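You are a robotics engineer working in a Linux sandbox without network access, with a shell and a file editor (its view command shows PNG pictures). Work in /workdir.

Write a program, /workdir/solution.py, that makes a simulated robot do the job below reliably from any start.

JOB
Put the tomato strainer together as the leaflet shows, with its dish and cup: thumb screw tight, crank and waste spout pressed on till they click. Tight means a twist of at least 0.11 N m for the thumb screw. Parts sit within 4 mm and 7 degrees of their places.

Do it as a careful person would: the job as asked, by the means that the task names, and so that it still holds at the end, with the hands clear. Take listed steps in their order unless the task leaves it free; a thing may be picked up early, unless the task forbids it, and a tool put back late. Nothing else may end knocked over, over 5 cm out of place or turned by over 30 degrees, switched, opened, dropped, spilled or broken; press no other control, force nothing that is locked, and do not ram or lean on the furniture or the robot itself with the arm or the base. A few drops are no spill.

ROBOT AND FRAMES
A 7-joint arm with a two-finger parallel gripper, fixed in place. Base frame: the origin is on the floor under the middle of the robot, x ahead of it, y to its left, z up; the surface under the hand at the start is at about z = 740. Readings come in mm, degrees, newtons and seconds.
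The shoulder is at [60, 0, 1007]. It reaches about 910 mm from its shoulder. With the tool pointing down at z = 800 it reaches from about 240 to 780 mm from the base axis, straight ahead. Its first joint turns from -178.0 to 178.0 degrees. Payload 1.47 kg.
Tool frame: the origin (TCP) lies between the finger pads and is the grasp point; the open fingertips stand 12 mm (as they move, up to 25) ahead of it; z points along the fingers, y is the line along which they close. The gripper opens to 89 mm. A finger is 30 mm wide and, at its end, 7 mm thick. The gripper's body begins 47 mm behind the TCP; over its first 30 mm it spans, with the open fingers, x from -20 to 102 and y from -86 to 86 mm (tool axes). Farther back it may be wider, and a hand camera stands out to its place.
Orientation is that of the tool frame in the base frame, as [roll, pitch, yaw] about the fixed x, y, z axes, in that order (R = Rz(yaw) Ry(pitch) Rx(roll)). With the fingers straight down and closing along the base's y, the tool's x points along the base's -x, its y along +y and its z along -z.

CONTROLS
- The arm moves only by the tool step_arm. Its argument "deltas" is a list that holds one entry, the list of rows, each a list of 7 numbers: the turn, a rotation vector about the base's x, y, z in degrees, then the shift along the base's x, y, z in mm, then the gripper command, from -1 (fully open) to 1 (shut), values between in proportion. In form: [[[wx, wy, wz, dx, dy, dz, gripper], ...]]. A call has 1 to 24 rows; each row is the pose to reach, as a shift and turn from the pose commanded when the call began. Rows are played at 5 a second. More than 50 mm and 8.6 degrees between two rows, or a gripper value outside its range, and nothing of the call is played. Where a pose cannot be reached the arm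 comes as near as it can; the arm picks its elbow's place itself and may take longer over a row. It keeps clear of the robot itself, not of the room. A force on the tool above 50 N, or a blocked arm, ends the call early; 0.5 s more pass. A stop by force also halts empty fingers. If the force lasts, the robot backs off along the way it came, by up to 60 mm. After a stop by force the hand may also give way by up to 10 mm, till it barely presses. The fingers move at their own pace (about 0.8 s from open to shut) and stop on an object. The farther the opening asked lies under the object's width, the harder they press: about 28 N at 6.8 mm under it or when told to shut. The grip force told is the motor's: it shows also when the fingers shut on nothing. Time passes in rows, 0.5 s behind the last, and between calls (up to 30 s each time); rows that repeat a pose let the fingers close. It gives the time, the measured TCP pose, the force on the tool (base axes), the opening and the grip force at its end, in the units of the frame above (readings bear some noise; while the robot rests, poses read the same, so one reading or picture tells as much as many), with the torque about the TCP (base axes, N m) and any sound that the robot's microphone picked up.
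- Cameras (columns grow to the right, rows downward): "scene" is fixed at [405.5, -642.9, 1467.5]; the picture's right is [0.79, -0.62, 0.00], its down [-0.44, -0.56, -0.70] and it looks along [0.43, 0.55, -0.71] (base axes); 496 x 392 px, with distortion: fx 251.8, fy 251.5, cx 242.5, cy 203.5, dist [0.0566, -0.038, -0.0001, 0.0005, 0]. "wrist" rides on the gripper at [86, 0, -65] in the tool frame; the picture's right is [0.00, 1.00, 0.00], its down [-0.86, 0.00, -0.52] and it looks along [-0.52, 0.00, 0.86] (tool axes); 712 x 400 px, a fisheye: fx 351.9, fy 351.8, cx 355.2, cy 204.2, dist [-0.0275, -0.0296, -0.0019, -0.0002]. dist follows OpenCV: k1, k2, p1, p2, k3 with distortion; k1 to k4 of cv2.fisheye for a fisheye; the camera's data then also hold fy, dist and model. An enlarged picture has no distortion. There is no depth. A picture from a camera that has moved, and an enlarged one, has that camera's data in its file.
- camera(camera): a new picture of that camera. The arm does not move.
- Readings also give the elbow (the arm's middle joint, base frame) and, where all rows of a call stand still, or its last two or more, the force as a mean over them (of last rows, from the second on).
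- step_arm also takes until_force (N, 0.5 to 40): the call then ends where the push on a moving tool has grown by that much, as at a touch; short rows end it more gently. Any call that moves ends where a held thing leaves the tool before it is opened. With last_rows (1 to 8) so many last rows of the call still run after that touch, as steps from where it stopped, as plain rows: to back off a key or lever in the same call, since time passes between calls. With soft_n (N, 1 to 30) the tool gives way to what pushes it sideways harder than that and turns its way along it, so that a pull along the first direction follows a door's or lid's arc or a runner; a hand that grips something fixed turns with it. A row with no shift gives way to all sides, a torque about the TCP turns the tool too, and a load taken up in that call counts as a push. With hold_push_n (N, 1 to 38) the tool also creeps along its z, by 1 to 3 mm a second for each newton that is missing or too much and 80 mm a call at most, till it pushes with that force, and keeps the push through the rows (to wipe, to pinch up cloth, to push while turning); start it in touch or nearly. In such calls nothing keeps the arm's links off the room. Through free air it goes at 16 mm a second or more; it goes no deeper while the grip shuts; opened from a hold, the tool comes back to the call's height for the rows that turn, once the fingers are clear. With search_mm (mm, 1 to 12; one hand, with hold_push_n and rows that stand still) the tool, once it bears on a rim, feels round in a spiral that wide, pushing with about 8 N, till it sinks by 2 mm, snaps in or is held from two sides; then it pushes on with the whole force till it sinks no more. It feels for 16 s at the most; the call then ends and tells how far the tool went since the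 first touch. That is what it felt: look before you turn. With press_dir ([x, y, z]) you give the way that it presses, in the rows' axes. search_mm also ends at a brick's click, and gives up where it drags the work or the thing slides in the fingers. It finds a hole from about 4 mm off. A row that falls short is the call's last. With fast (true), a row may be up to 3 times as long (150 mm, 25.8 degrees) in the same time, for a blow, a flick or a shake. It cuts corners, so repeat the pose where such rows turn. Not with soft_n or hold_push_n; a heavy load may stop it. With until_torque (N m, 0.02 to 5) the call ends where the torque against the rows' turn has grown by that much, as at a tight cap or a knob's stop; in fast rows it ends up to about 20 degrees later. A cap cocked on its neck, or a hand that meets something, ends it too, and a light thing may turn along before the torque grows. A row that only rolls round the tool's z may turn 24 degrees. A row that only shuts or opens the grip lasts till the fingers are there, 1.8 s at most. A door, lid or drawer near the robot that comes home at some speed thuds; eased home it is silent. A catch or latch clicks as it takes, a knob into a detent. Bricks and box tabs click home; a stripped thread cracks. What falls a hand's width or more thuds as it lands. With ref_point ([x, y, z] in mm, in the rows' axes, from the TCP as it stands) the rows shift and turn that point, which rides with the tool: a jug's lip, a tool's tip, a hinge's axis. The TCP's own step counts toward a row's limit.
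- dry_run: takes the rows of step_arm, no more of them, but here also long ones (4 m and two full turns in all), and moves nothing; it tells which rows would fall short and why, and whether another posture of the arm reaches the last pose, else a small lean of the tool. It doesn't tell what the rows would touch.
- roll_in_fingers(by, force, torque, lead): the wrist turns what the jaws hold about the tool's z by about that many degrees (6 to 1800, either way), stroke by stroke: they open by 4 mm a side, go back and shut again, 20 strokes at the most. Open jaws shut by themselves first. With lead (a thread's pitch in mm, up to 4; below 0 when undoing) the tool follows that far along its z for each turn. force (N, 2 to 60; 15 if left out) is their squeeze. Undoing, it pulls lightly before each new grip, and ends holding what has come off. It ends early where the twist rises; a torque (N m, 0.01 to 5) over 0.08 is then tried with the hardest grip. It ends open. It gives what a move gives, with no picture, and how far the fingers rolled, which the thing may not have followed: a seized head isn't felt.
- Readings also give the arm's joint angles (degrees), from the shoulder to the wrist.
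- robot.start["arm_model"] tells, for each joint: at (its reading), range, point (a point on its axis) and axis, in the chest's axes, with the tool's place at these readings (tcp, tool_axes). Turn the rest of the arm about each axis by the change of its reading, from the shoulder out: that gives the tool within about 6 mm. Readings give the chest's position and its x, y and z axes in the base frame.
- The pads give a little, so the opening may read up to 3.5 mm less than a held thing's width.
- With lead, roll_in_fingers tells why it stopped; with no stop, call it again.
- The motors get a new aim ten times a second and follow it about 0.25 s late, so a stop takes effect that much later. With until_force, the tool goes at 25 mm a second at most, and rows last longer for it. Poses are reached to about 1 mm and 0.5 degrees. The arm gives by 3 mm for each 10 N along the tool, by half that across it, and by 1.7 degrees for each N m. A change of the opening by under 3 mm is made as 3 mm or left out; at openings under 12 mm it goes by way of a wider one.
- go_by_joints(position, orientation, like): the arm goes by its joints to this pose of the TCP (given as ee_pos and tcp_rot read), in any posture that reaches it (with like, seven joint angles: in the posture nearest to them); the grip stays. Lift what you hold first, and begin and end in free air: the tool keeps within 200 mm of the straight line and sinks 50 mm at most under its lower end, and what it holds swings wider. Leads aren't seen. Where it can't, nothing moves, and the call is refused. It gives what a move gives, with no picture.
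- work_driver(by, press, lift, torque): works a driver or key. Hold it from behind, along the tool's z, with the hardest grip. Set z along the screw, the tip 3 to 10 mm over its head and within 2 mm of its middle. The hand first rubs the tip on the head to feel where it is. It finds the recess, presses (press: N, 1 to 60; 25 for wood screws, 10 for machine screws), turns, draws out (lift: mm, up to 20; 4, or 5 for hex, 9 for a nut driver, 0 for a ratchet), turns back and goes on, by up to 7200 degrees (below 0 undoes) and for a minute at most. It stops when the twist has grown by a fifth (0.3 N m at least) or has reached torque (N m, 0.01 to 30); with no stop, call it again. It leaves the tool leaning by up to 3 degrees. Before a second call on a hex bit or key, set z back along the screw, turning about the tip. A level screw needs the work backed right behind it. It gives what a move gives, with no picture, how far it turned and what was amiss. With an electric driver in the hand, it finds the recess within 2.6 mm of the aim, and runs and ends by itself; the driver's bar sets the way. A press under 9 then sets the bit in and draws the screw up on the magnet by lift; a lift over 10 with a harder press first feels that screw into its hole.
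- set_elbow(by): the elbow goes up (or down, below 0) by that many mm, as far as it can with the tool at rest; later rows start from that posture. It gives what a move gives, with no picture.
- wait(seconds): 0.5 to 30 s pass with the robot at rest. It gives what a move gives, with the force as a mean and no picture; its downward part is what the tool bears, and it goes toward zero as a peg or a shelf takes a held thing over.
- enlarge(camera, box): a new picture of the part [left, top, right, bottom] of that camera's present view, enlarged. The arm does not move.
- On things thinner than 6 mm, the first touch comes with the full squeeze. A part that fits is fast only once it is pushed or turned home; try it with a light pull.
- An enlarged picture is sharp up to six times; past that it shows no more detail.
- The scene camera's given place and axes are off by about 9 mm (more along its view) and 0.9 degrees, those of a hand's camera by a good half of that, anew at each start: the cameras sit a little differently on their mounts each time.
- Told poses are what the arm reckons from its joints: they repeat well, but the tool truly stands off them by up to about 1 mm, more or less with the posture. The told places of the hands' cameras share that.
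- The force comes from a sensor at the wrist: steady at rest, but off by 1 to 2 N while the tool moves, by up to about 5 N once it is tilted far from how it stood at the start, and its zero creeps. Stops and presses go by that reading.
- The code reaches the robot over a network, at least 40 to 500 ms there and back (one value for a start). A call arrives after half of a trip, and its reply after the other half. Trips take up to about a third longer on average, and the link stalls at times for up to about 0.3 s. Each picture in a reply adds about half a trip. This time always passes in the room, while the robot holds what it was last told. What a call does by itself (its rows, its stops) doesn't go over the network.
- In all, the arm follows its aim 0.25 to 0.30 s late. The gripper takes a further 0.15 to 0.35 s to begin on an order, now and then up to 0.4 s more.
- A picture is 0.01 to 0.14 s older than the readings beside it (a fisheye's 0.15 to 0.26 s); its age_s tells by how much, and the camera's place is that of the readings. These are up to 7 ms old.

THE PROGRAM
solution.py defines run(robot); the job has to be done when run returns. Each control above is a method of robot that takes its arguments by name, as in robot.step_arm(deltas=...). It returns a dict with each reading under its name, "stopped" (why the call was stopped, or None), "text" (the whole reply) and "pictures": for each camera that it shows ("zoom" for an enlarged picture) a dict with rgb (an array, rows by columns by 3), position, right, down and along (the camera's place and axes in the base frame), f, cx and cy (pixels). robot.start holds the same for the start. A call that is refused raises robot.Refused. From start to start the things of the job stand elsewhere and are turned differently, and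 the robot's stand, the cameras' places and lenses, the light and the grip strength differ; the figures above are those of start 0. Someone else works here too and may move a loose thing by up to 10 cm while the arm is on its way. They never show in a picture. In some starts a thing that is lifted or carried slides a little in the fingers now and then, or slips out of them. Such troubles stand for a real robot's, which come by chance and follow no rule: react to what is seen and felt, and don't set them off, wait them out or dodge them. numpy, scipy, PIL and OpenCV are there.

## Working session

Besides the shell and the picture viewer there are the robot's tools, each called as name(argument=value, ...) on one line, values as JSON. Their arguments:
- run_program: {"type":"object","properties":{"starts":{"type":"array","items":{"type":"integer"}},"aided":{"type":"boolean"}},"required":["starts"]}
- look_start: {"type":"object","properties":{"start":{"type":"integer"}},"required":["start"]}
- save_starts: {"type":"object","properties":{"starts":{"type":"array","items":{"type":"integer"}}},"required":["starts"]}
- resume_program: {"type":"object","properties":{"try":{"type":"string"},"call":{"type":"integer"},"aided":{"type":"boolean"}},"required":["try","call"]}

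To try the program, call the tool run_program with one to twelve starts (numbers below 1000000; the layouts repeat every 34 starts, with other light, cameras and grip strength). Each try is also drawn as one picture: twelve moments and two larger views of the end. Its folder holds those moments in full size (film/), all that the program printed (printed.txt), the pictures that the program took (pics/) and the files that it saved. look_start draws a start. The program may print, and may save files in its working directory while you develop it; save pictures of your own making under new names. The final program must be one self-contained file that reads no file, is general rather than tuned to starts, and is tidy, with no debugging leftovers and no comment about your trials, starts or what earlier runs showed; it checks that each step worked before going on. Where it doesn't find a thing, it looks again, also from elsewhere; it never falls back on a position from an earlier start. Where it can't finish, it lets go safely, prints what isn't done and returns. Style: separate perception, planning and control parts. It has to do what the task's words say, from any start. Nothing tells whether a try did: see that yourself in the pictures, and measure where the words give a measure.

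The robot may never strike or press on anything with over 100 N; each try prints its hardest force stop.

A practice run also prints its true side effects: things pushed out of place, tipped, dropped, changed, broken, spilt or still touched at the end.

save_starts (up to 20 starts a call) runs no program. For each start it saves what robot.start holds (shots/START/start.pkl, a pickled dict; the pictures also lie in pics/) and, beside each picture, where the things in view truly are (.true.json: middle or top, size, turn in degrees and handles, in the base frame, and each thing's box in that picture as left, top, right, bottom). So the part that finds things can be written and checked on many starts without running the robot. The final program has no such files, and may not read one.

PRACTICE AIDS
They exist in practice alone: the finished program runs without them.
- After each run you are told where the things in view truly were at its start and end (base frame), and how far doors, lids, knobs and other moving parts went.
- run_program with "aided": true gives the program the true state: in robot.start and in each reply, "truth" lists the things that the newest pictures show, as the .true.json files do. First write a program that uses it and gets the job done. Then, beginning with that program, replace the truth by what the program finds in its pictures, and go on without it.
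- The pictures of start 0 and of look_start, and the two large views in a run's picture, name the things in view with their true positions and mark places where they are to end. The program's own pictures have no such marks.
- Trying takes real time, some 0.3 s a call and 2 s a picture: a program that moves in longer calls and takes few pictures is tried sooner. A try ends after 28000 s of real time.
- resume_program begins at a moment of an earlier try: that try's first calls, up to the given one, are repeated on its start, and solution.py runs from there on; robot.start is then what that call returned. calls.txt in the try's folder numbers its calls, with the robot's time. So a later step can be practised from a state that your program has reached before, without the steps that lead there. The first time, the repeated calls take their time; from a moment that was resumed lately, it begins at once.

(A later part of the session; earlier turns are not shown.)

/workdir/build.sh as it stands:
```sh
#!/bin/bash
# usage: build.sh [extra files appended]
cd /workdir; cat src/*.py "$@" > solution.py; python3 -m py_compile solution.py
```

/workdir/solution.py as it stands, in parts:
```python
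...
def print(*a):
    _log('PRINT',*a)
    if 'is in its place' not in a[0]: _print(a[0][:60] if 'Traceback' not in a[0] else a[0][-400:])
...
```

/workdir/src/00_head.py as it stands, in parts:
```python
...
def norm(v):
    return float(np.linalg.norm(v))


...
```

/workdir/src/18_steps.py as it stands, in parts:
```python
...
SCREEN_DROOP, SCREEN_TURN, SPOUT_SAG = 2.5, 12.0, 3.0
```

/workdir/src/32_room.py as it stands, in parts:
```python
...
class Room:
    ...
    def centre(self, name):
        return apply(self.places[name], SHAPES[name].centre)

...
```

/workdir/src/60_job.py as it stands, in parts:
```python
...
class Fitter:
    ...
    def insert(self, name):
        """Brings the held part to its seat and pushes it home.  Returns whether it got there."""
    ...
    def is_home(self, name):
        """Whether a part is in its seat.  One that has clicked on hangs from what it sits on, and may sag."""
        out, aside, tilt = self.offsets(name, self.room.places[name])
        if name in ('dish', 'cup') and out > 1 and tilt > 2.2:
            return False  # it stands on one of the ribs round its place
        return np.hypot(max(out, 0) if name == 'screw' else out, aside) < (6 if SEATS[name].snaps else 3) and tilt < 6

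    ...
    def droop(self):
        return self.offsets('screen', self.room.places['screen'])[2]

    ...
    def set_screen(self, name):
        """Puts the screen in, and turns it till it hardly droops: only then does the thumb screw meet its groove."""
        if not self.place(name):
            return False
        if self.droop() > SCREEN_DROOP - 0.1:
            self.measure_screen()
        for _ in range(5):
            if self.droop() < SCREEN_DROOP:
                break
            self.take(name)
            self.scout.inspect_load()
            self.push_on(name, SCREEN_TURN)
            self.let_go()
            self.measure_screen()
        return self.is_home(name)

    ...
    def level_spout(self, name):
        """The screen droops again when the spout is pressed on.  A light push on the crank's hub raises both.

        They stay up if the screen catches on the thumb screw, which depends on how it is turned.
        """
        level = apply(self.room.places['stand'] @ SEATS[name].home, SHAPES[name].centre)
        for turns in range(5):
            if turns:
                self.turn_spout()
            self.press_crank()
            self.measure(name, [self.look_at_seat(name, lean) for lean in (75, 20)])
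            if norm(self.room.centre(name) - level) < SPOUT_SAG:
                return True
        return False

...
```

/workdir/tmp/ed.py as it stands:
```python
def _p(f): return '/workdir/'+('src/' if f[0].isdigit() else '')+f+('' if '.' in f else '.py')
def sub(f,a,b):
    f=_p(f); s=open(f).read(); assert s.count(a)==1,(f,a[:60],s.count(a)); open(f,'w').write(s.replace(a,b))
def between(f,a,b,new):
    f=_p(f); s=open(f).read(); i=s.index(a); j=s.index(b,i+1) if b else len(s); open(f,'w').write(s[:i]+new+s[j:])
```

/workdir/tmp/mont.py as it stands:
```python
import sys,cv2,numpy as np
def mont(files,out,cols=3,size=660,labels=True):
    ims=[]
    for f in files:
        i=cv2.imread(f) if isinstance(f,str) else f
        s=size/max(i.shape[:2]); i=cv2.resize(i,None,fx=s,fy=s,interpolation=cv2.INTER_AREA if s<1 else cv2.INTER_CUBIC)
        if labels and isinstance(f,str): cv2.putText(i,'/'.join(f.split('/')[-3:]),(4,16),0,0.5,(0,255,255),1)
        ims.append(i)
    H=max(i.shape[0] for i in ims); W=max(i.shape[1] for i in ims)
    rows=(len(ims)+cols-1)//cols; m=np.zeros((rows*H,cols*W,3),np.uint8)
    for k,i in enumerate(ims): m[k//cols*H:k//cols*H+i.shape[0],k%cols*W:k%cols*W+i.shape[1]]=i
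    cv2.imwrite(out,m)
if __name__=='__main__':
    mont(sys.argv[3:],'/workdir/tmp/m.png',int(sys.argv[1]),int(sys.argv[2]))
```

```bash
cd /workdir/tmp && cat > /tmp/e5.py <<'EOF'
import sys; sys.path.insert(0,'/workdir/tmp')
from ed import *
sub('60_job',"if norm(self.room.centre(name) - level) < SPOUT_SAG:","if norm(self.room.centre(name) - level) < SPOUT_SAG + 0.2 * turns:")
sub('60_job',"""        for _ in range(5):
            if self.droop() < SCREEN_DROOP:
                break
""","""        came_loose = 'screw' in self.room.places and self.is_home('screw')
        for turns in range(5):
            if self.droop() < SCREEN_DROOP and (turns or not came_loose):
                break
""")
EOF
python3 /tmp/e5.py; cd ..; for r in runs/041_start*; do echo $r $(grep -h " stand \[" $r/log.txt | cut -c12-200); grep -h "stand from here" $r/log.txt | sed 's/.*here//' | tr '\n' ' '; echo; done; python3 tmp/mont.py 3 520 runs/041_start35/o0027_cal*.jpg runs/041_start35/o0298_seated_spout.jpg
```

```text
runs/041_start35 stand [669.1 170.1 740. -0.1 0. -90. ] mount [1.11, -1.17, -2.45, -0.46, -0.03, -0.08] agree [0.88, 0.87, 0.9, 0.74, 0.95] seated dish q=0.97 offsets [-0.3 1. 0.3] in stand [124.5 0.8 13.7] err [ 0.1 0.7 -0.1] (true [670.0, 45.0, 775.0] 90.0/0) seated cup q=0.95 offsets [0.1 1. 0.2] in stand [212.6 0.8 14.1] err [-0.9 0.7 0.3] (true [671.0, -43.0, 780.0] 42.0/0) seated auger q=0.69 offsets [-0.3 1. 0.2] in stand [-72.3 -0.5 104.1] err [-1.1 0.1 -0.2] (true [670.0, 129.0, 844.0] -1.0/90) seated screen q=0.79 offsets [1.1 0.3 2.3] in stand [ 51.1 -0.5 105.3] err [-0.6 0.2 0.3] (true [670.0, 64.0, 843.0] 72.0/92) seated screw q=0.91 offsets [-0.8 0.7 0.6] in stand [ 62.5 -0.6 134. ] err [-1.3 0.6 -0.9] (true [670.0, 107.0, 894.0] -90.0/0) seated screw q=0.86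 offsets [-5.1 0.7 0.2] in stand [ 62.8 -0.6 129.7] err [-1.3 0.6 0.7] (true [670.0, 107.0, 888.0] -86.0/0) seated bushing q=0.89 offsets [1.4 0.5 3.2] in stand [-32.5 0.6 105.3] err [-0.4 1.2 0.6] (true [670.0, 212.0, 844.0] 57.0/93) seated crank q=0.95 offsets [0.6 0.8 0.4] in stand [-53.6 0.3 104. ] err [-0.8 -0.2 -0. ] (true [673.0, 260.0, 810.0] 178.0/90) seated crank q=0.84 offsets [-0. 0.9 0.8] in stand [-53. 0.1 103.7] err [-0.8 -0.5 -0.1] (true [670.0, 260.0, 810.0] 170.0/90) seated screen q=0.78 offsets [1.1 0.3 1.2] in stand [ 51.1 -0.4 105.3] err [-1.2 1.2 0.6] (true [671.0, 63.0, 844.0] 159.0/91) seated spout q=0.99 offsets [-0. 1.9 0.7] in stand [148.9 0.9 102.3] err [-0.4 0.3 0.8] (true [671.0, -4.0, 841.0] 101.0/92) seated spout q=1.00 offsets [0.3 1.8 0.7] in stand [149.3 0.5 102.2] err [-0. 1. -1.9] (true [670.0, -5.0, 844.0] 148.0/90) seated hopper q=0.87 offsets [-0.8 0.5 0.1] in stand [ 0.5 0. 139. ] err [-0.6 0.9 -0. ] (true [670.0, 169.0, 923.0] -161.0/0) seated plunger q=0.93 offsets [3.4 1.7 0.4] in stand [ -0.3 1.4 141.2] err [0.2 0.8 4.4] (true [671.0, 170.0, 941.0] -34.0/0) seated plunger q=0.87 offsets [-0.3 0.8 0.2] in stand [ -0.1 0.7 137.5] err [-0.7 0.6 0.7] (true [671.0, 170.0, 941.0] -34.0/0)
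 [ 0.1  0.3 -0.1]  [-0.1  0.3 -0.1]  [-0. -0. -0.]  [-0.  0. -0.]  [-0.5 -0.1 -0.5]  [ 0.2 -0.2 -0.1]  [0.4 0.2 0.3]  [0.  0.2 0.2]  [-0.1  0.3 -0.2]  [-0. -0. -0.]  [ 0.2 -0.1 -0.1] 
runs/041_start36 stand [619.4 220. 740.6 -0. 0.1 -90. ] mount [-4.87, 0.1, 0.27, 0.39, 0.49, 0.12] agree [0.85, 0.77, 0.88, 0.73, 0.96] seated dish q=0.97 offsets [-0.2 0.7 0.5] in stand [124. 0.7 13.8] err [0.1 0. 0.3] (true [620.0, 96.0, 775.0] 90.0/0) seated cup q=0.89 offsets [-0.7 0.5 0.9] in stand [211.7 0.1 13.3] err [-0.9 -0.4 -0.2] (true [620.0, 9.0, 780.0] 55.0/0) seated auger q=0.68 offsets [-0.1 1.3 0.4] in stand [-72.1 0.3 102.7] err [-0.4 -0.3 0.1] (true [620.0, 179.0, 844.0] -2.0/90) seated screen q=0.71 offsets [0.6 0.3 2.1] in stand [ 50.6 -0. 105. ] err [-0.6 0.3 0.5] (true [620.0, 114.0, 843.0] 76.0/92) seated screw q=0.94 offsets [-0.5 0.5 0.3] in stand [ 63.4 0.2 134.3] err [-0.3 -0.6 -0.2] (true [620.0, 157.0, 894.0] -60.0/0) seated screw q=0.83 offsets [-7.3 0.5 0.6] in stand [ 63.3 0.5 127.5] err [ 0. -0.2 -0.9] (true [620.0, 157.0, 888.0] -58.0/0) seated bushing q=0.92 offsets [1.1 1. 2.1] in stand [-32.2 -0.2 104.3] err [-0.6 0.6 0.6] (true [620.0, 262.0, 844.0] 89.0/92) seated crank q=0.98 offsets [0.8 1.4 0.5] in stand [-53.8 0.1 103.5] err [-0.6 0.6 0.4] (true [625.0, 309.0, 810.0] 179.0/90) seated crank q=0.93 offsets [0.1 1.1 0.2] in stand [-53.1 0.4 103.8] err [-0.5 -0. 0.4] (true [621.0, 309.0, 810.0] 177.0/90) seated screen q=0.72 offsets [1.3 0.9 0.9] in stand [ 51.3 -0.2 105.9] err [-0.4 0.6 1.7] (true [620.0, 113.0, 844.0] 152.0/91) seated spout q=1.00 offsets [-0. 2.2 0.8] in stand [149. 0.4 102.5] err [-1. -0. 0.3] (true [621.0, 46.0, 842.0] 76.0/92) seated spout q=0.99 offsets [0.7 0.7 0.7] in stand [149.7 0.2 103.8] err [-0.4 0.2 0.2] (true [620.0, 45.0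, 844.0] 14.0/90) seated hopper q=0.89 offsets [-1.1 0.8 0.1] in stand [ -0.8 0.3 138.7] err [0. 0.6 0.3] (true [620.0, 220.0, 923.0] 63.0/0) seated plunger q=0.98 offsets [2.1 1.2 0.3] in stand [ -0.5 0.8 139.9] err [-0.2 0.5 3.7] (true [621.0, 220.0, 941.0] -82.0/0)
 [ 0.4  0.1 -0.1]  [ 0.1  0.3 -0.1]  [ 0.  0. -0.]  [ 0.  0. -0.]  [ 0.3 -0.1 -0.2]  [ 0.2  0.5 -0.1]  [-0.2  0.  -0.3]  [-0.   0.  -0.1]  [-0.1  0.1 -0.2]  [-0.   0.3 -0.1]  [ 0.  0. -0.] 
runs/041_start38 stand [620. 219.9 740. 0. 0. -90. ] mount [3.22, -5.15, -4.93, 0.02, -0.28, 0.01] agree [0.85, 0.9, 0.93, 0.86, 0.96] seated dish q=0.99 offsets [0.3 0.7 0.5] in stand [123.8 -0.7 14.3] err [ 0.3 -0.9 0.3] (true [619.0, 97.0, 775.0] 89.0/0) seated cup q=0.98 offsets [-0. 0.2 0.1] in stand [212.1 0.2 14. ] err [ 0.1 -0.2 -0.1] (true [620.0, 8.0, 780.0] 129.0/0) seated auger q=0.77 offsets [-0. 1.3 0.1] in stand [-72. -0.2 103.4] err [-0.1 -0.6 -0.5] (true [620.0, 179.0, 844.0] 0.0/90) seated screen q=0.84 offsets [1.1 0.1 2.3] in stand [ 51.1 -0.1 105.4] err [-0.5 -0.3 0.3] (true [621.0, 114.0, 843.0] 56.0/92) seated dish q=0.84 offsets [-0.5 1.2 1. ] in stand [123.6 -1.4 13.5] err [-0. -0.8 -0.5] (true [619.0, 97.0, 775.0] 89.0/0) seated cup q=1.00 offsets [-0.4 0.5 0. ] in stand [212. 0.5 13.6] err [ 0.5 -0.2 -0.5] (true [620.0, 8.0, 780.0] 129.0/0) seated screw q=0.91 offsets [-0.1 0.3 0.3] in stand [ 63.2 0. 134.7] err [ 0.1 -0.5 -0.3] (true [620.0, 157.0, 894.0] -76.0/0) seated screw q=0.86 offsets [-6.2 0.4 0.1] in stand [ 63.4 -0. 128.6] err [ 0. -0.5 -0.5] (true [620.0, 157.0, 888.0] -73.0/0) seated bushing q=0.90 offsets [0.7 0.8 2. ] in stand [-31.7 0.1 104.6] err [ 0.1 -0. 0.2] (true [620.0, 262.0, 844.0] 89.0/92) seated crank q=0.92 offsets [-0.3 0.9 0. ] in stand [-52.7 -0.1 104. ] err [-0.3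 -0.4 -0.1] (true [628.0, 309.0, 811.0] 180.0/90) seated crank q=0.86 offsets [-0.9 1.6 0.9] in stand [-52.1 0.5 103.1] err [-0.3 -0.7 -0.4] (true [621.0, 309.0, 810.0] 173.0/90) seated dish q=0.86 offsets [-1.1 1.1 0.6] in stand [123.7 -1.1 12.9] err [-0. -0.8 -1.1] (true [619.0, 97.0, 775.0] 89.0/0) seated cup q=0.99 offsets [-0.5 0.7 0. ] in stand [212.2 0.6 13.5] err [ 0.6 -0.3 -0.6] (true [620.0, 8.0, 780.0] 129.0/0) seated screen q=0.82 offsets [1.5 0.5 0.4] in stand [ 51.5 0.1 104.5] err [0.3 0.3 0. ] (true [620.0, 113.0, 844.0] 16.0/90) seated spout q=1.00 offsets [0.4 1.8 1.3] in stand [149.4 0.1 102.4] err [ 0.2 -0.6 0.6] (true [620.0, 46.0, 841.0] 59.0/92) seated spout q=1.00 offsets [1.2 0.3 0.2] in stand [150.2 0.1 103.8] err [ 0.2 -0.3 -0.5] (true [620.0, 45.0, 844.0] 21.0/91) seated hopper q=0.87 offsets [-0.8 0.3 0.2] in stand [ -0.1 0.3 139. ] err [ 0.5 -0.1 0. ] (true [620.0, 220.0, 923.0] -144.0/0) seated plunger q=0.98 offsets [2.4 1.1 0.4] in stand [ -1. 0.1 140.2] err [ 0.6 -0.2 3.5] (true [620.0, 221.0, 941.0] 167.0/0)
 [0.  0.1 0.1]  [-0.1 -0.2 -0.3]  [0. 0. 0.]  [0. 0. 0.]  [ 0.  -0.1  0.5]  [-0.  -0.1  0.1]  [-0.2 -0.3 -0.4]  [ 0.1  0.  -0. ]  [ 0.1 -0.  -0.2]  [0. 0. 0.]  [ 0.1  0.4 -0.1] 
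runs/041_start39 stand [620.2 269.6 740.2 -0. 0. -90.1] mount [6.85, 3.28, 6.55, -0.13, -0.14, 0.25] agree [0.89, 0.87, 0.92, 0.85, 0.94] seated dish q=0.99 offsets [-0. 1.3 0.3] in stand [124.8 0.9 14. ] err [ 0. -0.3 0.2] (true [621.0, 145.0, 775.0] -90.0/0) seated cup q=0.98 offsets [-0.5 1. 0. ] in stand [212.5 0.8 13.5] err [-0.2 -0.9 -0.3] (true [621.0, 58.0, 780.0] -161.0/0) seated auger q=0.81 offsets [-0. 0.6 0.5] in stand [-72. -0.5 105. ] err [0.2 0.2 0.4] (true [620.0, 228.0, 844.0] -116.0/90) seated screen q=0.81 offsets [1. 0.2 2.2] in stand [ 51. 0.1 105.1] err [-0. -0.3 0.3] (true [620.0, 164.0, 843.0] 156.0/92) seated screw q=0.94 offsets [-0.1 0.4 0. ] in stand [ 63.4 0. 134.7] err [ 0.2 -0.8 -0.1] (true [620.0, 207.0, 894.0] -82.0/0) seated screw q=0.89 offsets [-6.7 0.3 0.2] in stand [ 63.3 0.2 128.1] err [ 0.4 -0.7 -0.6] (true [620.0, 207.0, 888.0] -79.0/0) seated bushing q=0.90 offsets [1.3 0.8 3.4] in stand [-32.3 0.4 104.9] err [0.5 0.3 0.5] (true [620.0, 312.0, 844.0] 75.0/93) seated dish q=0.97 offsets [-0.9 1.6 0.6] in stand [125.3 1.1 13.1] err [ 0.2 -0.5 -0.7] (true [621.0, 145.0, 775.0] -90.0/0) seated cup q=0.90 offsets [-0.2 0.8 0.1] in stand [212.1 0.8 13.8] err [-0.2 -0.4 0. ] (true [621.0, 58.0, 780.0] -161.0/0) seated crank q=0.94 offsets [0.1 1.1 0.3] in stand [-53.1 0.1 103.7] err [ 0.1 -0.2 -0.1] (true [628.0, 359.0, 811.0] 180.0/90) seated crank q=0.86 offsets [-0.7 1.3 0.9] in stand [-52.3 -0.1 103.4] err [ 0.2 -0.7 0.1] (true [620.0, 359.0, 810.0] 172.0/90) seated screen q=0.82 offsets [1.8 0.2 1.3] in stand [ 51.8 -0.3 104.8] err [-0.3 -0.2 0.1] (true [621.0, 163.0, 844.0] 174.0/91) seated spout q=0.99 offsets [0.3 2.3 1.5] in stand [149.3 -0.1 101.9] err [-0.1 -0.7 0.3] (true [620.0, 96.0, 841.0] 113.0/92) seated spout q=1.00 offsets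 [1.5 2.3 1.4] in stand [150.5 0.1 101.7] err [0.1 0.1 0.1] (true [620.0, 94.0, 841.0] 135.0/92) seated spout q=1.00 offsets [1.4 2.7 1.4] in stand [150.4 0.1 101.2] err [ 0. 0.2 -0.4] (true [620.0, 94.0, 841.0] 137.0/92) seated spout q=1.00 offsets [1.6 2.3 1.5] in stand [150.6 -0.1 102. ] err [-0.2 0. 0.4] (true [620.0, 94.0, 841.0] 139.0/92) seated hopper q=0.86 offsets [-0.5 0.9 0.1] in stand [ 0.2 0.8 139.3] err [ 0.1 -0.7 0.5] (true [621.0, 270.0, 923.0] 96.0/0) seated plunger q=0.91 offsets [3.1 0.7 0.4] in stand [ -0.6 -0.1 140.9] err [0.6 0.3 4.4] (true [620.0, 270.0, 941.0] 152.0/0) seated plunger q=0.90 offsets [-0.6 0.6 0.1] in stand [ -0.4 -0.6 137.2] err [-0.3 -0.2 0.7] (true [620.0, 270.0, 941.0] 152.0/0)
 [ 0.3 -0.1  0. ]  [ 0.1 -0.   0.2]  [ 0. -0.  0.]  [0. 0. 0.]  [-0.1 -0.4  0.3]  [-0.   0.   0.2]  [-0.1 -0.3 -0.3]  [ 0.1 -0.2  0.1]  [ 0.1  0.2 -0.1]  [ 0.2 -0.   0.4]  [ 0. -0. -0.] 
runs/041_start40 stand [620.3 119.8 740.3 0. -0. -90. ] mount [2.38, 4.1, 6.44, -0.75, -0.03, -0.17] agree [0.89, 0.9, 0.91, 0.87, 0.93] seated dish q=0.92 offsets [-0.3 0.7 0.1] in stand [124.7 0.2 13.7] err [ 0.6 -0.8 0. ] (true [620.0, -4.0, 775.0] -90.0/0) seated cup q=0.98 offsets [-0.5 1.1 0.1] in stand [210.9 0.1 13.5] err [ 0.4 -0.1 -0.3] (true [620.0, -91.0, 780.0] 39.0/0) seated auger q=0.76 offsets [-0.2 1.2 0.4] in stand [-72.2 -0. 104.4] err [ 0.3 -0.4 -0.1] (true [620.0, 79.0, 844.0] -6.0/90) seated screen q=0.84 offsets [1.1 0.2 2.3] in stand [ 51.1 -0.3 105.2] err [-0.3 -0.2 0.3] (true [621.0, 14.0, 843.0] 79.0/92) seated screw q=0.86 offsets [-0.3 0.5 0.1] in stand [ 63. -0.5 134.5] err [-0.2 -0.2 -0.3] (true [620.0, 57.0, 894.0] -74.0/0) seated screw q=0.85 offsets [-6. 0.3 0.1] in stand [ 62.7 -0.1 128.8] err [0.2 0.1 0.1] (true [620.0, 57.0, 888.0] -71.0/0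) seated bushing q=0.92 offsets [1.6 0.9 3.9] in stand [-32.7 -0.5 105.1] err [-0.2 1. 0.7] (true [620.0, 162.0, 844.0] 107.0/94) seated crank q=0.92 offsets [0.2 0.8 0.1] in stand [-53.2 0.1 104. ] err [ 0.3 0. -0. ] (true [627.0, 209.0, 811.0] 180.0/90) seated crank q=0.85 offsets [-0.5 1.6 1. ] in stand [-52.5 0.3 103. ] err [ 0.8 -0.2 -0.2] (true [620.0, 209.0, 810.0] 173.0/90) seated screen q=0.89 offsets [1.1 0.5 0.9] in stand [ 51.1 0. 104.6] err [ 0.4 -0.3 -0. ] (true [620.0, 14.0, 844.0] 90.0/91) seated spout q=0.99 offsets [0.1 1. 0.7] in stand [149.1 0. 102.3] err [ 0.4 -0.2 -0.2] (true [620.0, -54.0, 842.0] 123.0/92) seated spout q=1.00 offsets [0.9 1.2 0.6] in stand [149.9 0.3 104.1] err [ 0.8 -0.1 0.2] (true [620.0, -55.0, 844.0] 167.0/90) seated hopper q=0.88 offsets [-1.3 0.2 0.1] in stand [ 0.2 -0.1 138.5] err [ 0.1 0.6 -0.2] (true [620.0, 119.0, 923.0] 68.0/0) seated plunger q=0.98 offsets [2.2 0.9 0.3] in stand [ -0.7 0.2 140. ] err [0.9 0.6 3.5] (true [620.0, 120.0, 941.0] 17.0/0)
 [ 0.  -0.3 -0.1]  [-0.3  0.1 -0.3]  [-0. -0.  0.]  [-0. -0.  0.]  [-0.1 -0.  -0.1]  [-0.3  0.  -0.1]  [-0.2 -0.1 -0.1]  [ 0. -0. -0.]  [-0.2 -0.2 -0.2]  [-0.  -0.1 -0.1]  [-0.1  0.1 -0. ] 
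runs/041_start41 stand [670.1 119.8 740.2 0. -0. -90.1] mount [0.4, 3.3, -3.91, -0.74, -0.92, 0.05] agree [0.85, 0.83, 0.85, 0.81, 0.9] seated dish q=0.95 offsets [-0.3 1.2 0.3] in stand [124.1 1.2 13.7] err [ 1.2 -0.2 -0.1] (true [670.0, -4.0, 775.0] -90.0/0) seated cup q=0.93 offsets [-0.2 1. 0.1] in stand [212.4 1. 13.8] err [-0.2 -0.5 -0.1] (true [671.0, -92.0, 780.0] 50.0/0) seated auger q=0.64 offsets [-0.4 1.2 0.1] in stand [-72.4 -0.3 103.8] err [-0.1 -0.2 -0.2] (true [670.0, 79.0, 844.0] -175.0/90) seated screen q=0.78 offsets [0.8 0. 2.3] in stand [ 50.8 -0.1 105.4] err [0.3 0. 0.4] (true [670.0, 14.0, 843.0] 89.0/92) seated screw q=0.92 offsets [-0.1 0.5 0.9] in stand [ 62.6 -0.5 134.7] err [-0.5 -0.1 -0.1] (true [670.0, 57.0, 894.0] 155.0/0) seated screw q=0.85 offsets [-7. 0.4 0. ] in stand [ 63.1 0.4 127.8] err [ 0.4 -0.4 -1. ] (true [670.0, 57.0, 888.0] 159.0/0) seated bushing q=0.91 offsets [1.1 0.5 3. ] in stand [-32.1 0.2 105. ] err [0.2 0.4 0.7] (true [670.0, 162.0, 844.0] 50.0/93) seated crank q=0.97 offsets [0.9 1.2 0.1] in stand [-53.9 -0.4 103.7] err [ 0.2 -0.3 0.2] (true [674.0, 210.0, 810.0] 180.0/90) seated crank q=0.87 offsets [1. 0.7 0.6] in stand [-54. -0.4 104.4] err [ 0.3 -0.3 0.5] (true [670.0, 210.0, 810.0] 174.0/90) seated screen q=0.80 offsets [1.3 0.2 0.8] in stand [ 51.3 0.1 105.2] err [0.1 0.4 0.6] (true [670.0, 13.0, 844.0] 155.0/91) seated spout q=0.98 offsets [0.2 1.6 0.8] in stand [149.2 0.1 102.6] err [ 0.1 -0.4 0. ] (true [670.0, -54.0, 842.0] 92.0/92) seated spout q=1.00 offsets [1.1 0. 0.4] in stand [150.1 0.2 103.9] err [ 0.2 -0.3 -0.2] (true [670.0, -55.0, 844.0] 137.0/90) seated hopper q=0.89 offsets [-0.9 0.8 0.1] in stand [ -0.1 0.8 138.9] err [-0.2 -0.1 0.1] (true [671.0, 120.0, 923.0] -9.0/0) seated plunger q=0.93 offsets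 [2.1 1. 0.3] in stand [ -0.3 0.8 139.9] err [1.1 0.2 3.3] (true [670.0, 120.0, 941.0] -96.0/0)
 [ 0.4 -0.4  0.2]  [ 0.1 -0.1 -0. ]  [-0.  0.  0.]  [-0.  0.  0.]  [ 0.   0.1 -0.2]  [0.3 0.  0.1]  [-0.1  0.1  0. ]  [0.1 0.1 0.3]  [-0.1  0.2  0. ]  [0.4 0.1 0.4]  [ 0.1  0.  -0. ] 
runs/041_start44 stand [570. 120.1 740.2 0. 0.1 -90. ] mount [3.82, 0.53, 1.9, 0.68, 0.18, -0.21] agree [0.84, 0.9, 0.91, 0.85, 0.95] seated dish q=0.98 offsets [-0.5 0.9 0.6] in stand [124.1 0.9 13.5] err [-0.1 -0.2 -0.4] (true [571.0, -4.0, 775.0] 90.0/0) seated cup q=0.99 offsets [-0.2 0.6 0.1] in stand [211.7 0.5 13.8] err [ 0.6 0.3 -0.3] (true [570.0, -92.0, 780.0] 117.0/0) seated auger q=0.80 offsets [0.2 0.8 0.4] in stand [-71.8 0.4 104.5] err [-0. -0.6 0.1] (true [570.0, 79.0, 844.0] -7.0/90) seated screen q=0.80 offsets [1.4 0.1 2.4] in stand [ 51.4 -0.1 105.4] err [-0.2 -0.4 0.3] (true [571.0, 14.0, 843.0] 59.0/92) seated screw q=0.88 offsets [-0.1 0.2 0.6] in stand [ 63. -0.1 134.7] err [-0. -0.2 -0.2] (true [570.0, 57.0, 894.0] -75.0/0) seated screw q=0.87 offsets [-5.7 0.5 0.5] in stand [ 62.8 -0.6 129.1] err [-0.4 0. 0.2] (true [570.0, 57.0, 888.0] -71.0/0) seated bushing q=0.89 offsets [0.9 1. 2.6] in stand [-31.9 0.7 104.7] err [0.7 0.4 0.5] (true [570.0, 162.0, 844.0] 40.0/93) seated crank q=0.92 offsets [0.5 1.4 0.6] in stand [-53.5 0.4 103.6] err [-0.3 0.4 -0.2] (true [569.0, 209.0, 810.0] 2.0/90) seated crank q=0.90 offsets [0.3 1.3 0.7] in stand [-53.3 0.4 103.7] err [-0.2 0.1 -0.2] (true [569.0, 209.0, 810.0] 2.0/90) seated screen q=0.83 offsets [1.7 0.2 0.5] in stand [ 51.7 0. 104.7] err [-0.1 0.3 0.3] (true [570.0, 13.0, 844.0] 9.0/90) seated spout q=0.99 offsets [0.4 1.6 1. ] in stand [149.4 -0.9 102.7] err [ 0. -0.4 0. ] (true [569.0, -54.0, 842.0] 82.0/92) seated spout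 q=0.99 offsets [1.5 0.4 0.1] in stand [150.4 -0.6 104.1] err [-0.6 -0.5 -0.1] (true [570.0, -55.0, 844.0] 33.0/90) seated hopper q=0.93 offsets [-1.3 0.5 0.1] in stand [ -0.4 -0.3 138.5] err [-0.2 0.2 -0.3] (true [570.0, 120.0, 923.0] 60.0/0) seated plunger q=0.93 offsets [1.4 1.6 0.5] in stand [ -1. 1. 139.2] err [ 0.6 -0.4 2.6] (true [571.0, 121.0, 941.0] -52.0/0)
 [ 0.2 -0.4 -0.3]  [-0.   0.1 -0.3]  [ 0. -0.  0.]  [ 0. -0.  0.]  [ 0.4 -0.3  0.4]  [-0.1 -0.1  0.2]  [ 0.1 -0.2 -0.4]  [ 0.2 -0.4 -0.4]  [-0.1 -0.1  0.2]  [-0.2 -0.1 -0.1]  [-0.1  0.4 -0.1] 
runs/041_start45 stand [669.3 120.3 739.7 -0.1 0. -89.9] mount [0.4, 3.2, -3.79, -0.53, 0.04, 0.12] agree [0.88, 0.9, 0.93, 0.86, 0.95] seated dish q=0.98 offsets [-0.3 0.7 0.4] in stand [124.3 0.5 13.7] err [-0.9 -0.1 -0.5] (true [671.0, -4.0, 775.0] 90.0/0) seated cup q=0.96 offsets [-0.3 0.5 0. ] in stand [212.3 0.4 13.7] err [ 0. 1.1 -0.6] (true [670.0, -93.0, 780.0] -34.0/0) seated auger q=0.72 offsets [-0. 1.4 0.2] in stand [-72. -0.3 103. ] err [-0.6 0. -0.9] (true [670.0, 79.0, 844.0] 0.0/90) seated screen q=0.81 offsets [0.9 0.2 2.2] in stand [ 50.9 0.2 105.4] err [-0.1 0.5 0. ] (true [670.0, 14.0, 843.0] 83.0/92) seated screw q=0.90 offsets [-0.2 0.4 0.3] in stand [ 63.2 0.3 134.6] err [-0.1 0. -0.7] (true [670.0, 57.0, 894.0] -103.0/0) seated screw q=0.84 offsets [-6. 0.4 0.6] in stand [ 63.5 -0.3 128.8] err [-0.6 0.1 -0.5] (true [670.0, 57.0, 888.0] -100.0/0) seated bushing q=0.90 offsets [1.1 0.5 3.3] in stand [-32.1 0.4 105.1] err [-0.4 1. 0.2] (true [670.0, 162.0, 844.0] 47.0/93) seated crank q=0.87 offsets [-0.7 1.6 1.1] in stand [-52.3 -0.3 102.9] err [-0.9 0.1 -0.5] (true [675.0, 209.0, 810.0] 179.0/90) seated crank q=0.86 offsets [-0.4 1. 0.7] in stand [-52.6 0.5 103.7] err [-1.1 0.4 -0.2] (true [671.0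, 209.0, 810.0] 177.0/90) seated screen q=0.81 offsets [1.1 0.6 0.3] in stand [ 51.1 -0. 104.3] err [-0.3 1.3 -0.3] (true [670.0, 13.0, 844.0] 88.0/90) seated spout q=1.00 offsets [0. 1.8 1.3] in stand [149. -0.3 102.5] err [-0.6 0.4 0.5] (true [670.0, -54.0, 841.0] 59.0/92) seated spout q=1.00 offsets [0.6 0.3 0.3] in stand [149.6 -0.2 104.1] err [-0.3 0.8 -0.4] (true [670.0, -55.0, 844.0] 18.0/90) seated hopper q=0.87 offsets [-0.8 0.4 0.1] in stand [ 0.3 -0.2 139. ] err [-0.5 1. -0.3] (true [670.0, 119.0, 923.0] -75.0/0) seated plunger q=0.87 offsets [3.5 0.6 0.4] in stand [ 0.5 0.2 141.3] err [0.3 1.1 4.2] (true [670.0, 119.0, 941.0] -159.0/0) seated plunger q=0.91 offsets [-0.5 0.4 0. ] in stand [ 0.4 -0.2 137.3] err [-0.6 1.1 0.2] (true [670.0, 119.0, 941.0] -159.0/0)
 [ 0.2 -0.1 -0.3]  [ 0.   0.3 -0.1]  [0. 0. 0.]  [0. 0. 0.]  [ 0.2 -0.5  0.3]  [-0.3 -0.   0.2]  [ 0.1 -0.1  0.3]  [ 0.3 -0.1  0.1]  [ 0.1 -0.   0.1]  [0. 0. 0.]  [-0.1 -0.2  0. ] 
runs/041_start51 stand [670.3 219.3 740.2 -0. -0. -90. ] mount [5.07, 0.34, -1.09, -0.58, 0.39, 0.31] agree [0.86, 0.9, 0.92, 0.84, 0.94] seated dish q=0.98 offsets [-0.3 0.5 0.3] in stand [124.3 0.2 13.7] err [-0.5 -1.1 0.1] (true [671.0, 96.0, 775.0] -90.0/0) seated cup q=0.59 offsets [-5.7 1.8 0.9] in stand [210.5 -0.3 8.3] err [-0.2 1.3 -5.3] (true [670.0, 8.0, 780.0] -114.0/0) seated cup q=0.98 offsets [-0.3 0.8 0. ] in stand [211.2 0.3 13.7] err [0.5 0.1 0.1] (true [670.0, 8.0, 780.0] -114.0/0) seated auger q=0.77 offsets [-0.2 1.4 0.1] in stand [-72.2 -0.2 103.5] err [-0.1 -0.8 -0.3] (true [670.0, 179.0, 844.0] -2.0/90) seated screen q=0.78 offsets [0.7 0.3 2.2] in stand [ 50.7 0. 105.2] err [-0.2 -0.3 0.5] (true [671.0, 114.0, 843.0] 66.0/92) seated screw q=0.86 offsets [-0.2 0.6 0. ] in stand [ 63.5 -0.1 134.6] err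 [ 0.2 -1.2 -0.1] (true [670.0, 157.0, 894.0] -65.0/0) seated screw q=0.88 offsets [-7.1 0.7 0.8] in stand [ 62.2 0.4 127.7] err [ 0.6 -0.1 -1.1] (true [670.0, 157.0, 888.0] -65.0/0) seated bushing q=0.90 offsets [1.5 0.6 3.6] in stand [-32.5 -0.1 105.2] err [0.2 0.4 0.7] (true [670.0, 262.0, 844.0] 165.0/94) seated crank q=0.90 offsets [0.7 1.3 0.9] in stand [-53.7 0.4 103.7] err [-0.4 -0. -0.1] (true [673.0, 309.0, 810.0] 173.0/90) seated crank q=0.79 offsets [0.2 1.1 0.8] in stand [-53.2 0.4 103.5] err [ 0.2 -1. 0.2] (true [670.0, 310.0, 810.0] 1.0/90) seated screen q=0.83 offsets [1.1 0.4 1. ] in stand [ 51.1 0.3 104.8] err [ 0.2 -0.7 0.2] (true [670.0, 114.0, 844.0] 34.0/91) seated spout q=0.99 offsets [0.1 1.6 0.8] in stand [149. -1.1 102. ] err [-0.2 -0.7 0.7] (true [669.0, 46.0, 841.0] 97.0/92) seated spout q=1.00 offsets [0.6 0.6 0.7] in stand [149.6 0.1 103.3] err [ 0.3 -0.2 -0.6] (true [670.0, 45.0, 844.0] 56.0/91) seated hopper q=0.86 offsets [-0.9 0.6 0.2] in stand [ -0.7 -0.1 138.9] err [0.3 0. 0.2] (true [670.0, 220.0, 923.0] 81.0/0) seated plunger q=0.93 offsets [2.3 0.2 0.3] in stand [ 0.3 -0.3 140.2] err [0.3 0.3 3.6] (true [670.0, 219.0, 941.0] -166.0/0)
 [ 0.2  0.  -0.2]  [-0.   0.4 -0.5]  [0. 0. 0.]  [0. 0. 0.]  [-0.3 -0.2  0.2]  [-0.2  0.1  0.1]  [-0.3  0.1  0. ]  [-0.2  0.1  0.2]  [ 0.1  0.  -0.5]  [0.1 0.3 0. ]  [-0.1  0.  -0. ] 
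runs/041_start52 stand [569.7 270.6 740.5 0. 0. -89.9] mount [1.0, 2.69, 1.47, 0.68, 0.14, -0.33] agree [0.9, 0.83, 0.93, 0.88, 0.95] seated dish q=0.98 offsets [-0.4 0.7 0.5] in stand [123.7 0.7 13.6] err [-0.5 0.8 0.2] (true [571.0, 146.0, 775.0] 90.0/0) seated cup q=0.99 offsets [0. 1.2 0. ] in stand [213.2 0.3 14. ] err [0.3 0.4 0.5] (true [570.0, 57.0, 780.0] -152.0/0) seated auger q=0.75 offsets [-0.2 0.9 0.5] in stand [-72.2 -0.2 104.7] err [0.1 0.3 0.4] (true [570.0, 229.0, 844.0] -177.0/90) seated screen q=0.80 offsets [0.9 0.1 2.2] in stand [ 50.9 0.1 105.4] err [-0. 0.7 0.9] (true [570.0, 164.0, 843.0] 90.0/92) seated screw q=0.93 offsets [-0.4 0.8 0.2] in stand [ 63.8 0.3 134.4] err [ 0.1 -0.2 -0.1] (true [570.0, 207.0, 894.0] -60.0/0) seated screw q=0.88 offsets [-6.2 0.5 0.3] in stand [ 63.6 -0. 128.6] err [-0.2 0.1 0.2] (true [570.0, 207.0, 888.0] -58.0/0) seated bushing q=0.84 offsets [0.5 0.5 1.2] in stand [-31.5 0.1 104.6] err [-0.2 0.6 1. ] (true [570.0, 312.0, 844.0] 87.0/91) seated crank q=0.98 offsets [0.9 1.1 0.1] in stand [-53.9 -0. 103.7] err [-1.2 0.5 0.8] (true [577.0, 360.0, 810.0] 180.0/90) seated crank q=0.92 offsets [0.5 1.2 0.7] in stand [-53.5 -0.6 103.9] err [-0.1 0.9 0.3] (true [570.0, 359.0, 810.0] 175.0/90) seated dish q=0.91 offsets [0.1 1.2 0.6] in stand [122.9 -0.1 14.1] err [-1.1 1.9 0.6] (true [571.0, 146.0, 775.0] 90.0/0) seated cup q=0.99 offsets [-0.1 1.8 0.1] in stand [213.6 0.8 13.9] err [ 0.8 -0. 0.3] (true [570.0, 57.0, 780.0] -152.0/0) seated screen q=0.86 offsets [1.6 0.4 0.7] in stand [ 51.6 -0.1 105.4] err [0. 1. 1.2] (true [570.0, 163.0, 844.0] 164.0/91) seated spout q=0.99 offsets [0.4 2.1 1. ] in stand [149.4 0.4 102.4] err [-0.4 0.2 1.1] (true [571.0, 96.0, 841.0] 82.0/92) seated spout q=1.00 offsets [0.8 0.2 0.4]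 in stand [149.8 0.3 103.9] err [0.3 0.8 0.2] (true [570.0, 95.0, 844.0] 94.0/90) seated hopper q=0.90 offsets [-0.9 0.8 0.1] in stand [ 0.5 0.7 138.9] err [-0.5 0.1 0.5] (true [571.0, 270.0, 923.0] 115.0/0) seated plunger q=0.97 offsets [1.3 1.4 0.2] in stand [ -1.2 -0.7 139.1] err [-0.6 0.9 2.9] (true [570.0, 271.0, 941.0] -104.0/0)
 [ 0.3 -0.3 -0. ]  [-0.1 -0.3  0. ]  [0. 0. 0.]  [0. 0. 0.]  [ 0.3 -0.6  0.2]  [ 0.  -0.1  0.1]  [ 0.1 -0.1  0.2]  [ 0.  -0.3  0.2]  [ 0.1 -0.   0.1]  [0. 0. 0.]  [0. 0. 0.] [ WARN:0@0.007] global loadsave.cpp:275 findDecoder imread_('runs/041_start35/o0027_cal*.jpg'): can't open/read file: check file path/integrity
Traceback (most recent call last):
  File "/workdir/tmp/mont.py", line 14, in <module>
    mont(sys.argv[3:],'/workdir/tmp/m.png',int(sys.argv[1]),int(sys.argv[2]))
    ~~~~^^^^^^^^^^^^^^^^^^^^^^^^^^^^^^^^^^^^^^^^^^^^^^^^^^^^^^^^^^^^^^^^^^^^^
  File "/workdir/tmp/mont.py", line 6, in mont
    s=size/max(i.shape[:2]); i=cv2.resize(i,None,fx=s,fy=s,interpolation=cv2.INTER_AREA if s<1 else cv2.INTER_CUBIC)
               ^^^^^^^
AttributeError: 'NoneType' object has no attribute 'shape'
```

View /workdir/tmp/m.png

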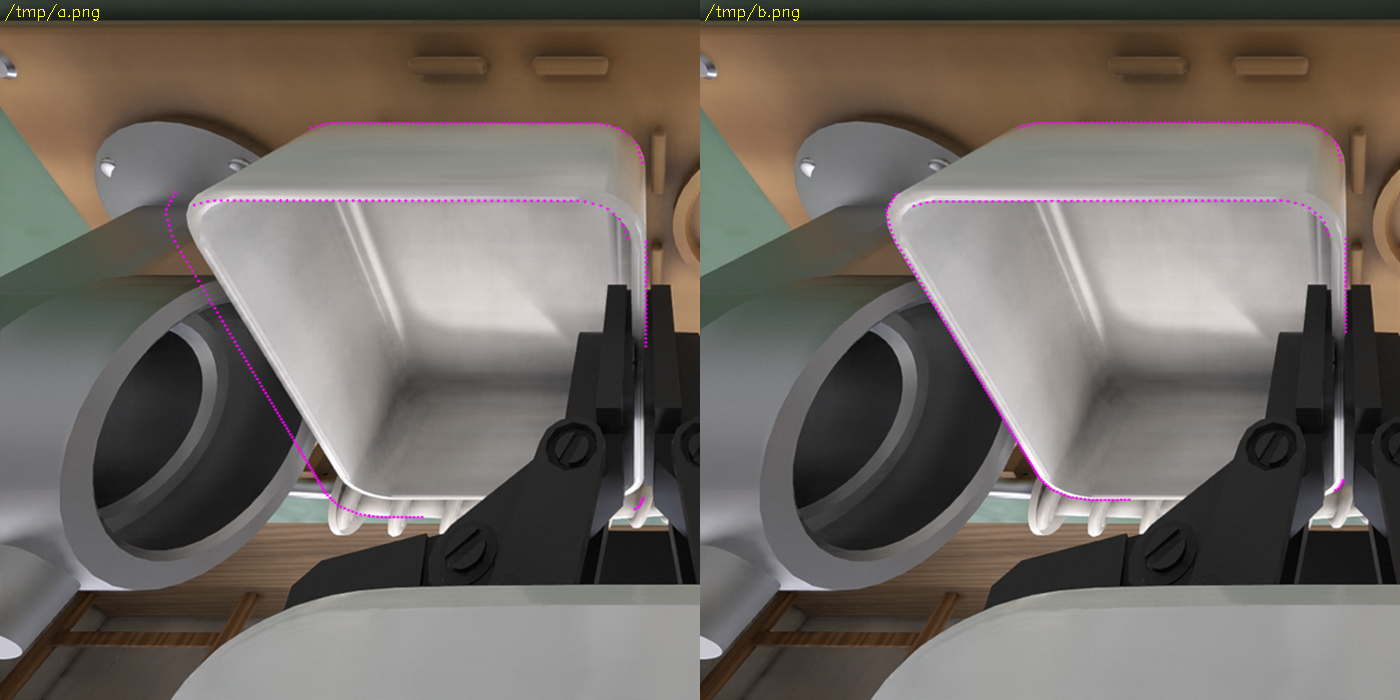

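```bash
cd /workdir
./build.sh; python3 -m pyflakes solution.py 2>&1 | head; awk 'length>120{print FILENAME":"FNR": "length}' src/*.py; python3 - <<'EOF'
import ast,re
s=open('/workdir/solution.py').read(); t=ast.parse(s)
names=set()
for n in ast.walk(t):
    if isinstance(n,(ast.FunctionDef,ast.ClassDef)): names.add(n.name)
    if isinstance(n,ast.Assign):
        for x in n.targets:
            for y in ast.walk(x):
                if isinstance(y,ast.Name): names.add(y.id)
                if isinstance(y,ast.Attribute): names.add(y.attr)
    if isinstance(n,ast.ImportFrom): names|={a.name for a in n.names}
    if isinstance(n,ast.arg): names.add(n.arg)
print([n for n in names if len(re.findall(r'\b'+n+r'\b',s))<2])
for f in ast.walk(t):
    if isinstance(f,ast.FunctionDef):
        st={y.id for y in ast.walk(f) if isinstance(y,ast.Name) and isinstance(y.ctx,ast.Store)}|{a.arg for a in f.args.args}
        ld={y.id for y in ast.walk(f) if isinstance(y,ast.Name) and isinstance(y.ctx,ast.Load)}
        u=st-ld-{'_','self'}
        if u: print(f.name,u)
EOF
wc solution.py; grep -n "#" solution.py | grep -v "# ===" | cut -c1-170
```

```text
python3.13: No module named pyflakes
src/15_parts.py:15: 125
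src/15_parts.py:17: 125
src/18_steps.py:18: 122
src/18_steps.py:48: 121
src/18_steps.py:60: 122
src/18_steps.py:63: 123
src/18_steps.py:75: 150
src/18_steps.py:76: 139
src/18_steps.py:80: 130
src/20_view.py:156: 121
src/25_find.py:146: 123
src/25_find.py:191: 124
src/32_room.py:13: 121
src/33_route.py:33: 125
src/35_plan.py:9: 122
src/35_plan.py:44: 122
src/35_plan.py:126: 126
src/35_plan.py:130: 123
src/35_plan.py:144: 122
src/35_plan.py:196: 128
src/50_hand.py:204: 121
src/60_job.py:58: 121
['run']
edges {'spacing'}
  2403  14220 117363 solution.py
23:# Geometry
118:# Models: solids, the parts, the stand
196:    FOOT, RIM = 5.0, 0.6  # a tray is rounded: its outline is that far above its bottom, and below its top
337:# The stand's frame lies on the table under the throat; its x points to the spout.
386:# The colour by which each thing is first picked out, and the middle of that patch.
406:# How things may lie on a level surface (tilts from upright); the first way is the handiest.
420:# Models: the arm and its hand
563:# Models: how the parts are held, and where they go
662:# In the leaflet's order.
680:# Perception: pictures, and fitting shapes to their edges
804:EDGE_NOISE = 2.5  # pixels; generous, since the errors of neighbouring points go together
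870:# Perception: finding things by their colours and outlines
876:# What a pixel of a colour (column) counts where a thing's colour (row) should be seen.
1043:# Perception: where a part is exactly
1149:# Planning: paths
1210:# Planning: keeping clear of things
1220:# What has to be free about the stand: where the crank swings, and where auger and screen come in.
1374:        if any(is_cramped(angles) for _, angles in ends):  # the robot might pick another posture, and so another way
1411:# Planning: where to look from, how to take a part and how to put it down
1479:        self.kept_free = []  # points that the hand has to get at, from the robot's side
1516:                 if name != 'crank' or T[2, 0] < 0.6]  # a crank that points steeply up would stay up
1622:# Control: the arm
1709:# Control: the hand's camera
1714:    FIELD = (75, 0), (635, 400)  # the part of the fisheye's picture that enlarges well
1765:# Control: getting about, and finding things
1973:# Control: handling the parts
1978:    # Sideways shifts (mm) for the tries at a seat.
2158:            return False  # it stands on one of the ribs round its place
2321:# The job
2325:    # What has to be in its place for a part to go on.
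2400:        except Exception as error:  # whatever has gone wrong, the hand is still to be emptied and taken clear
```

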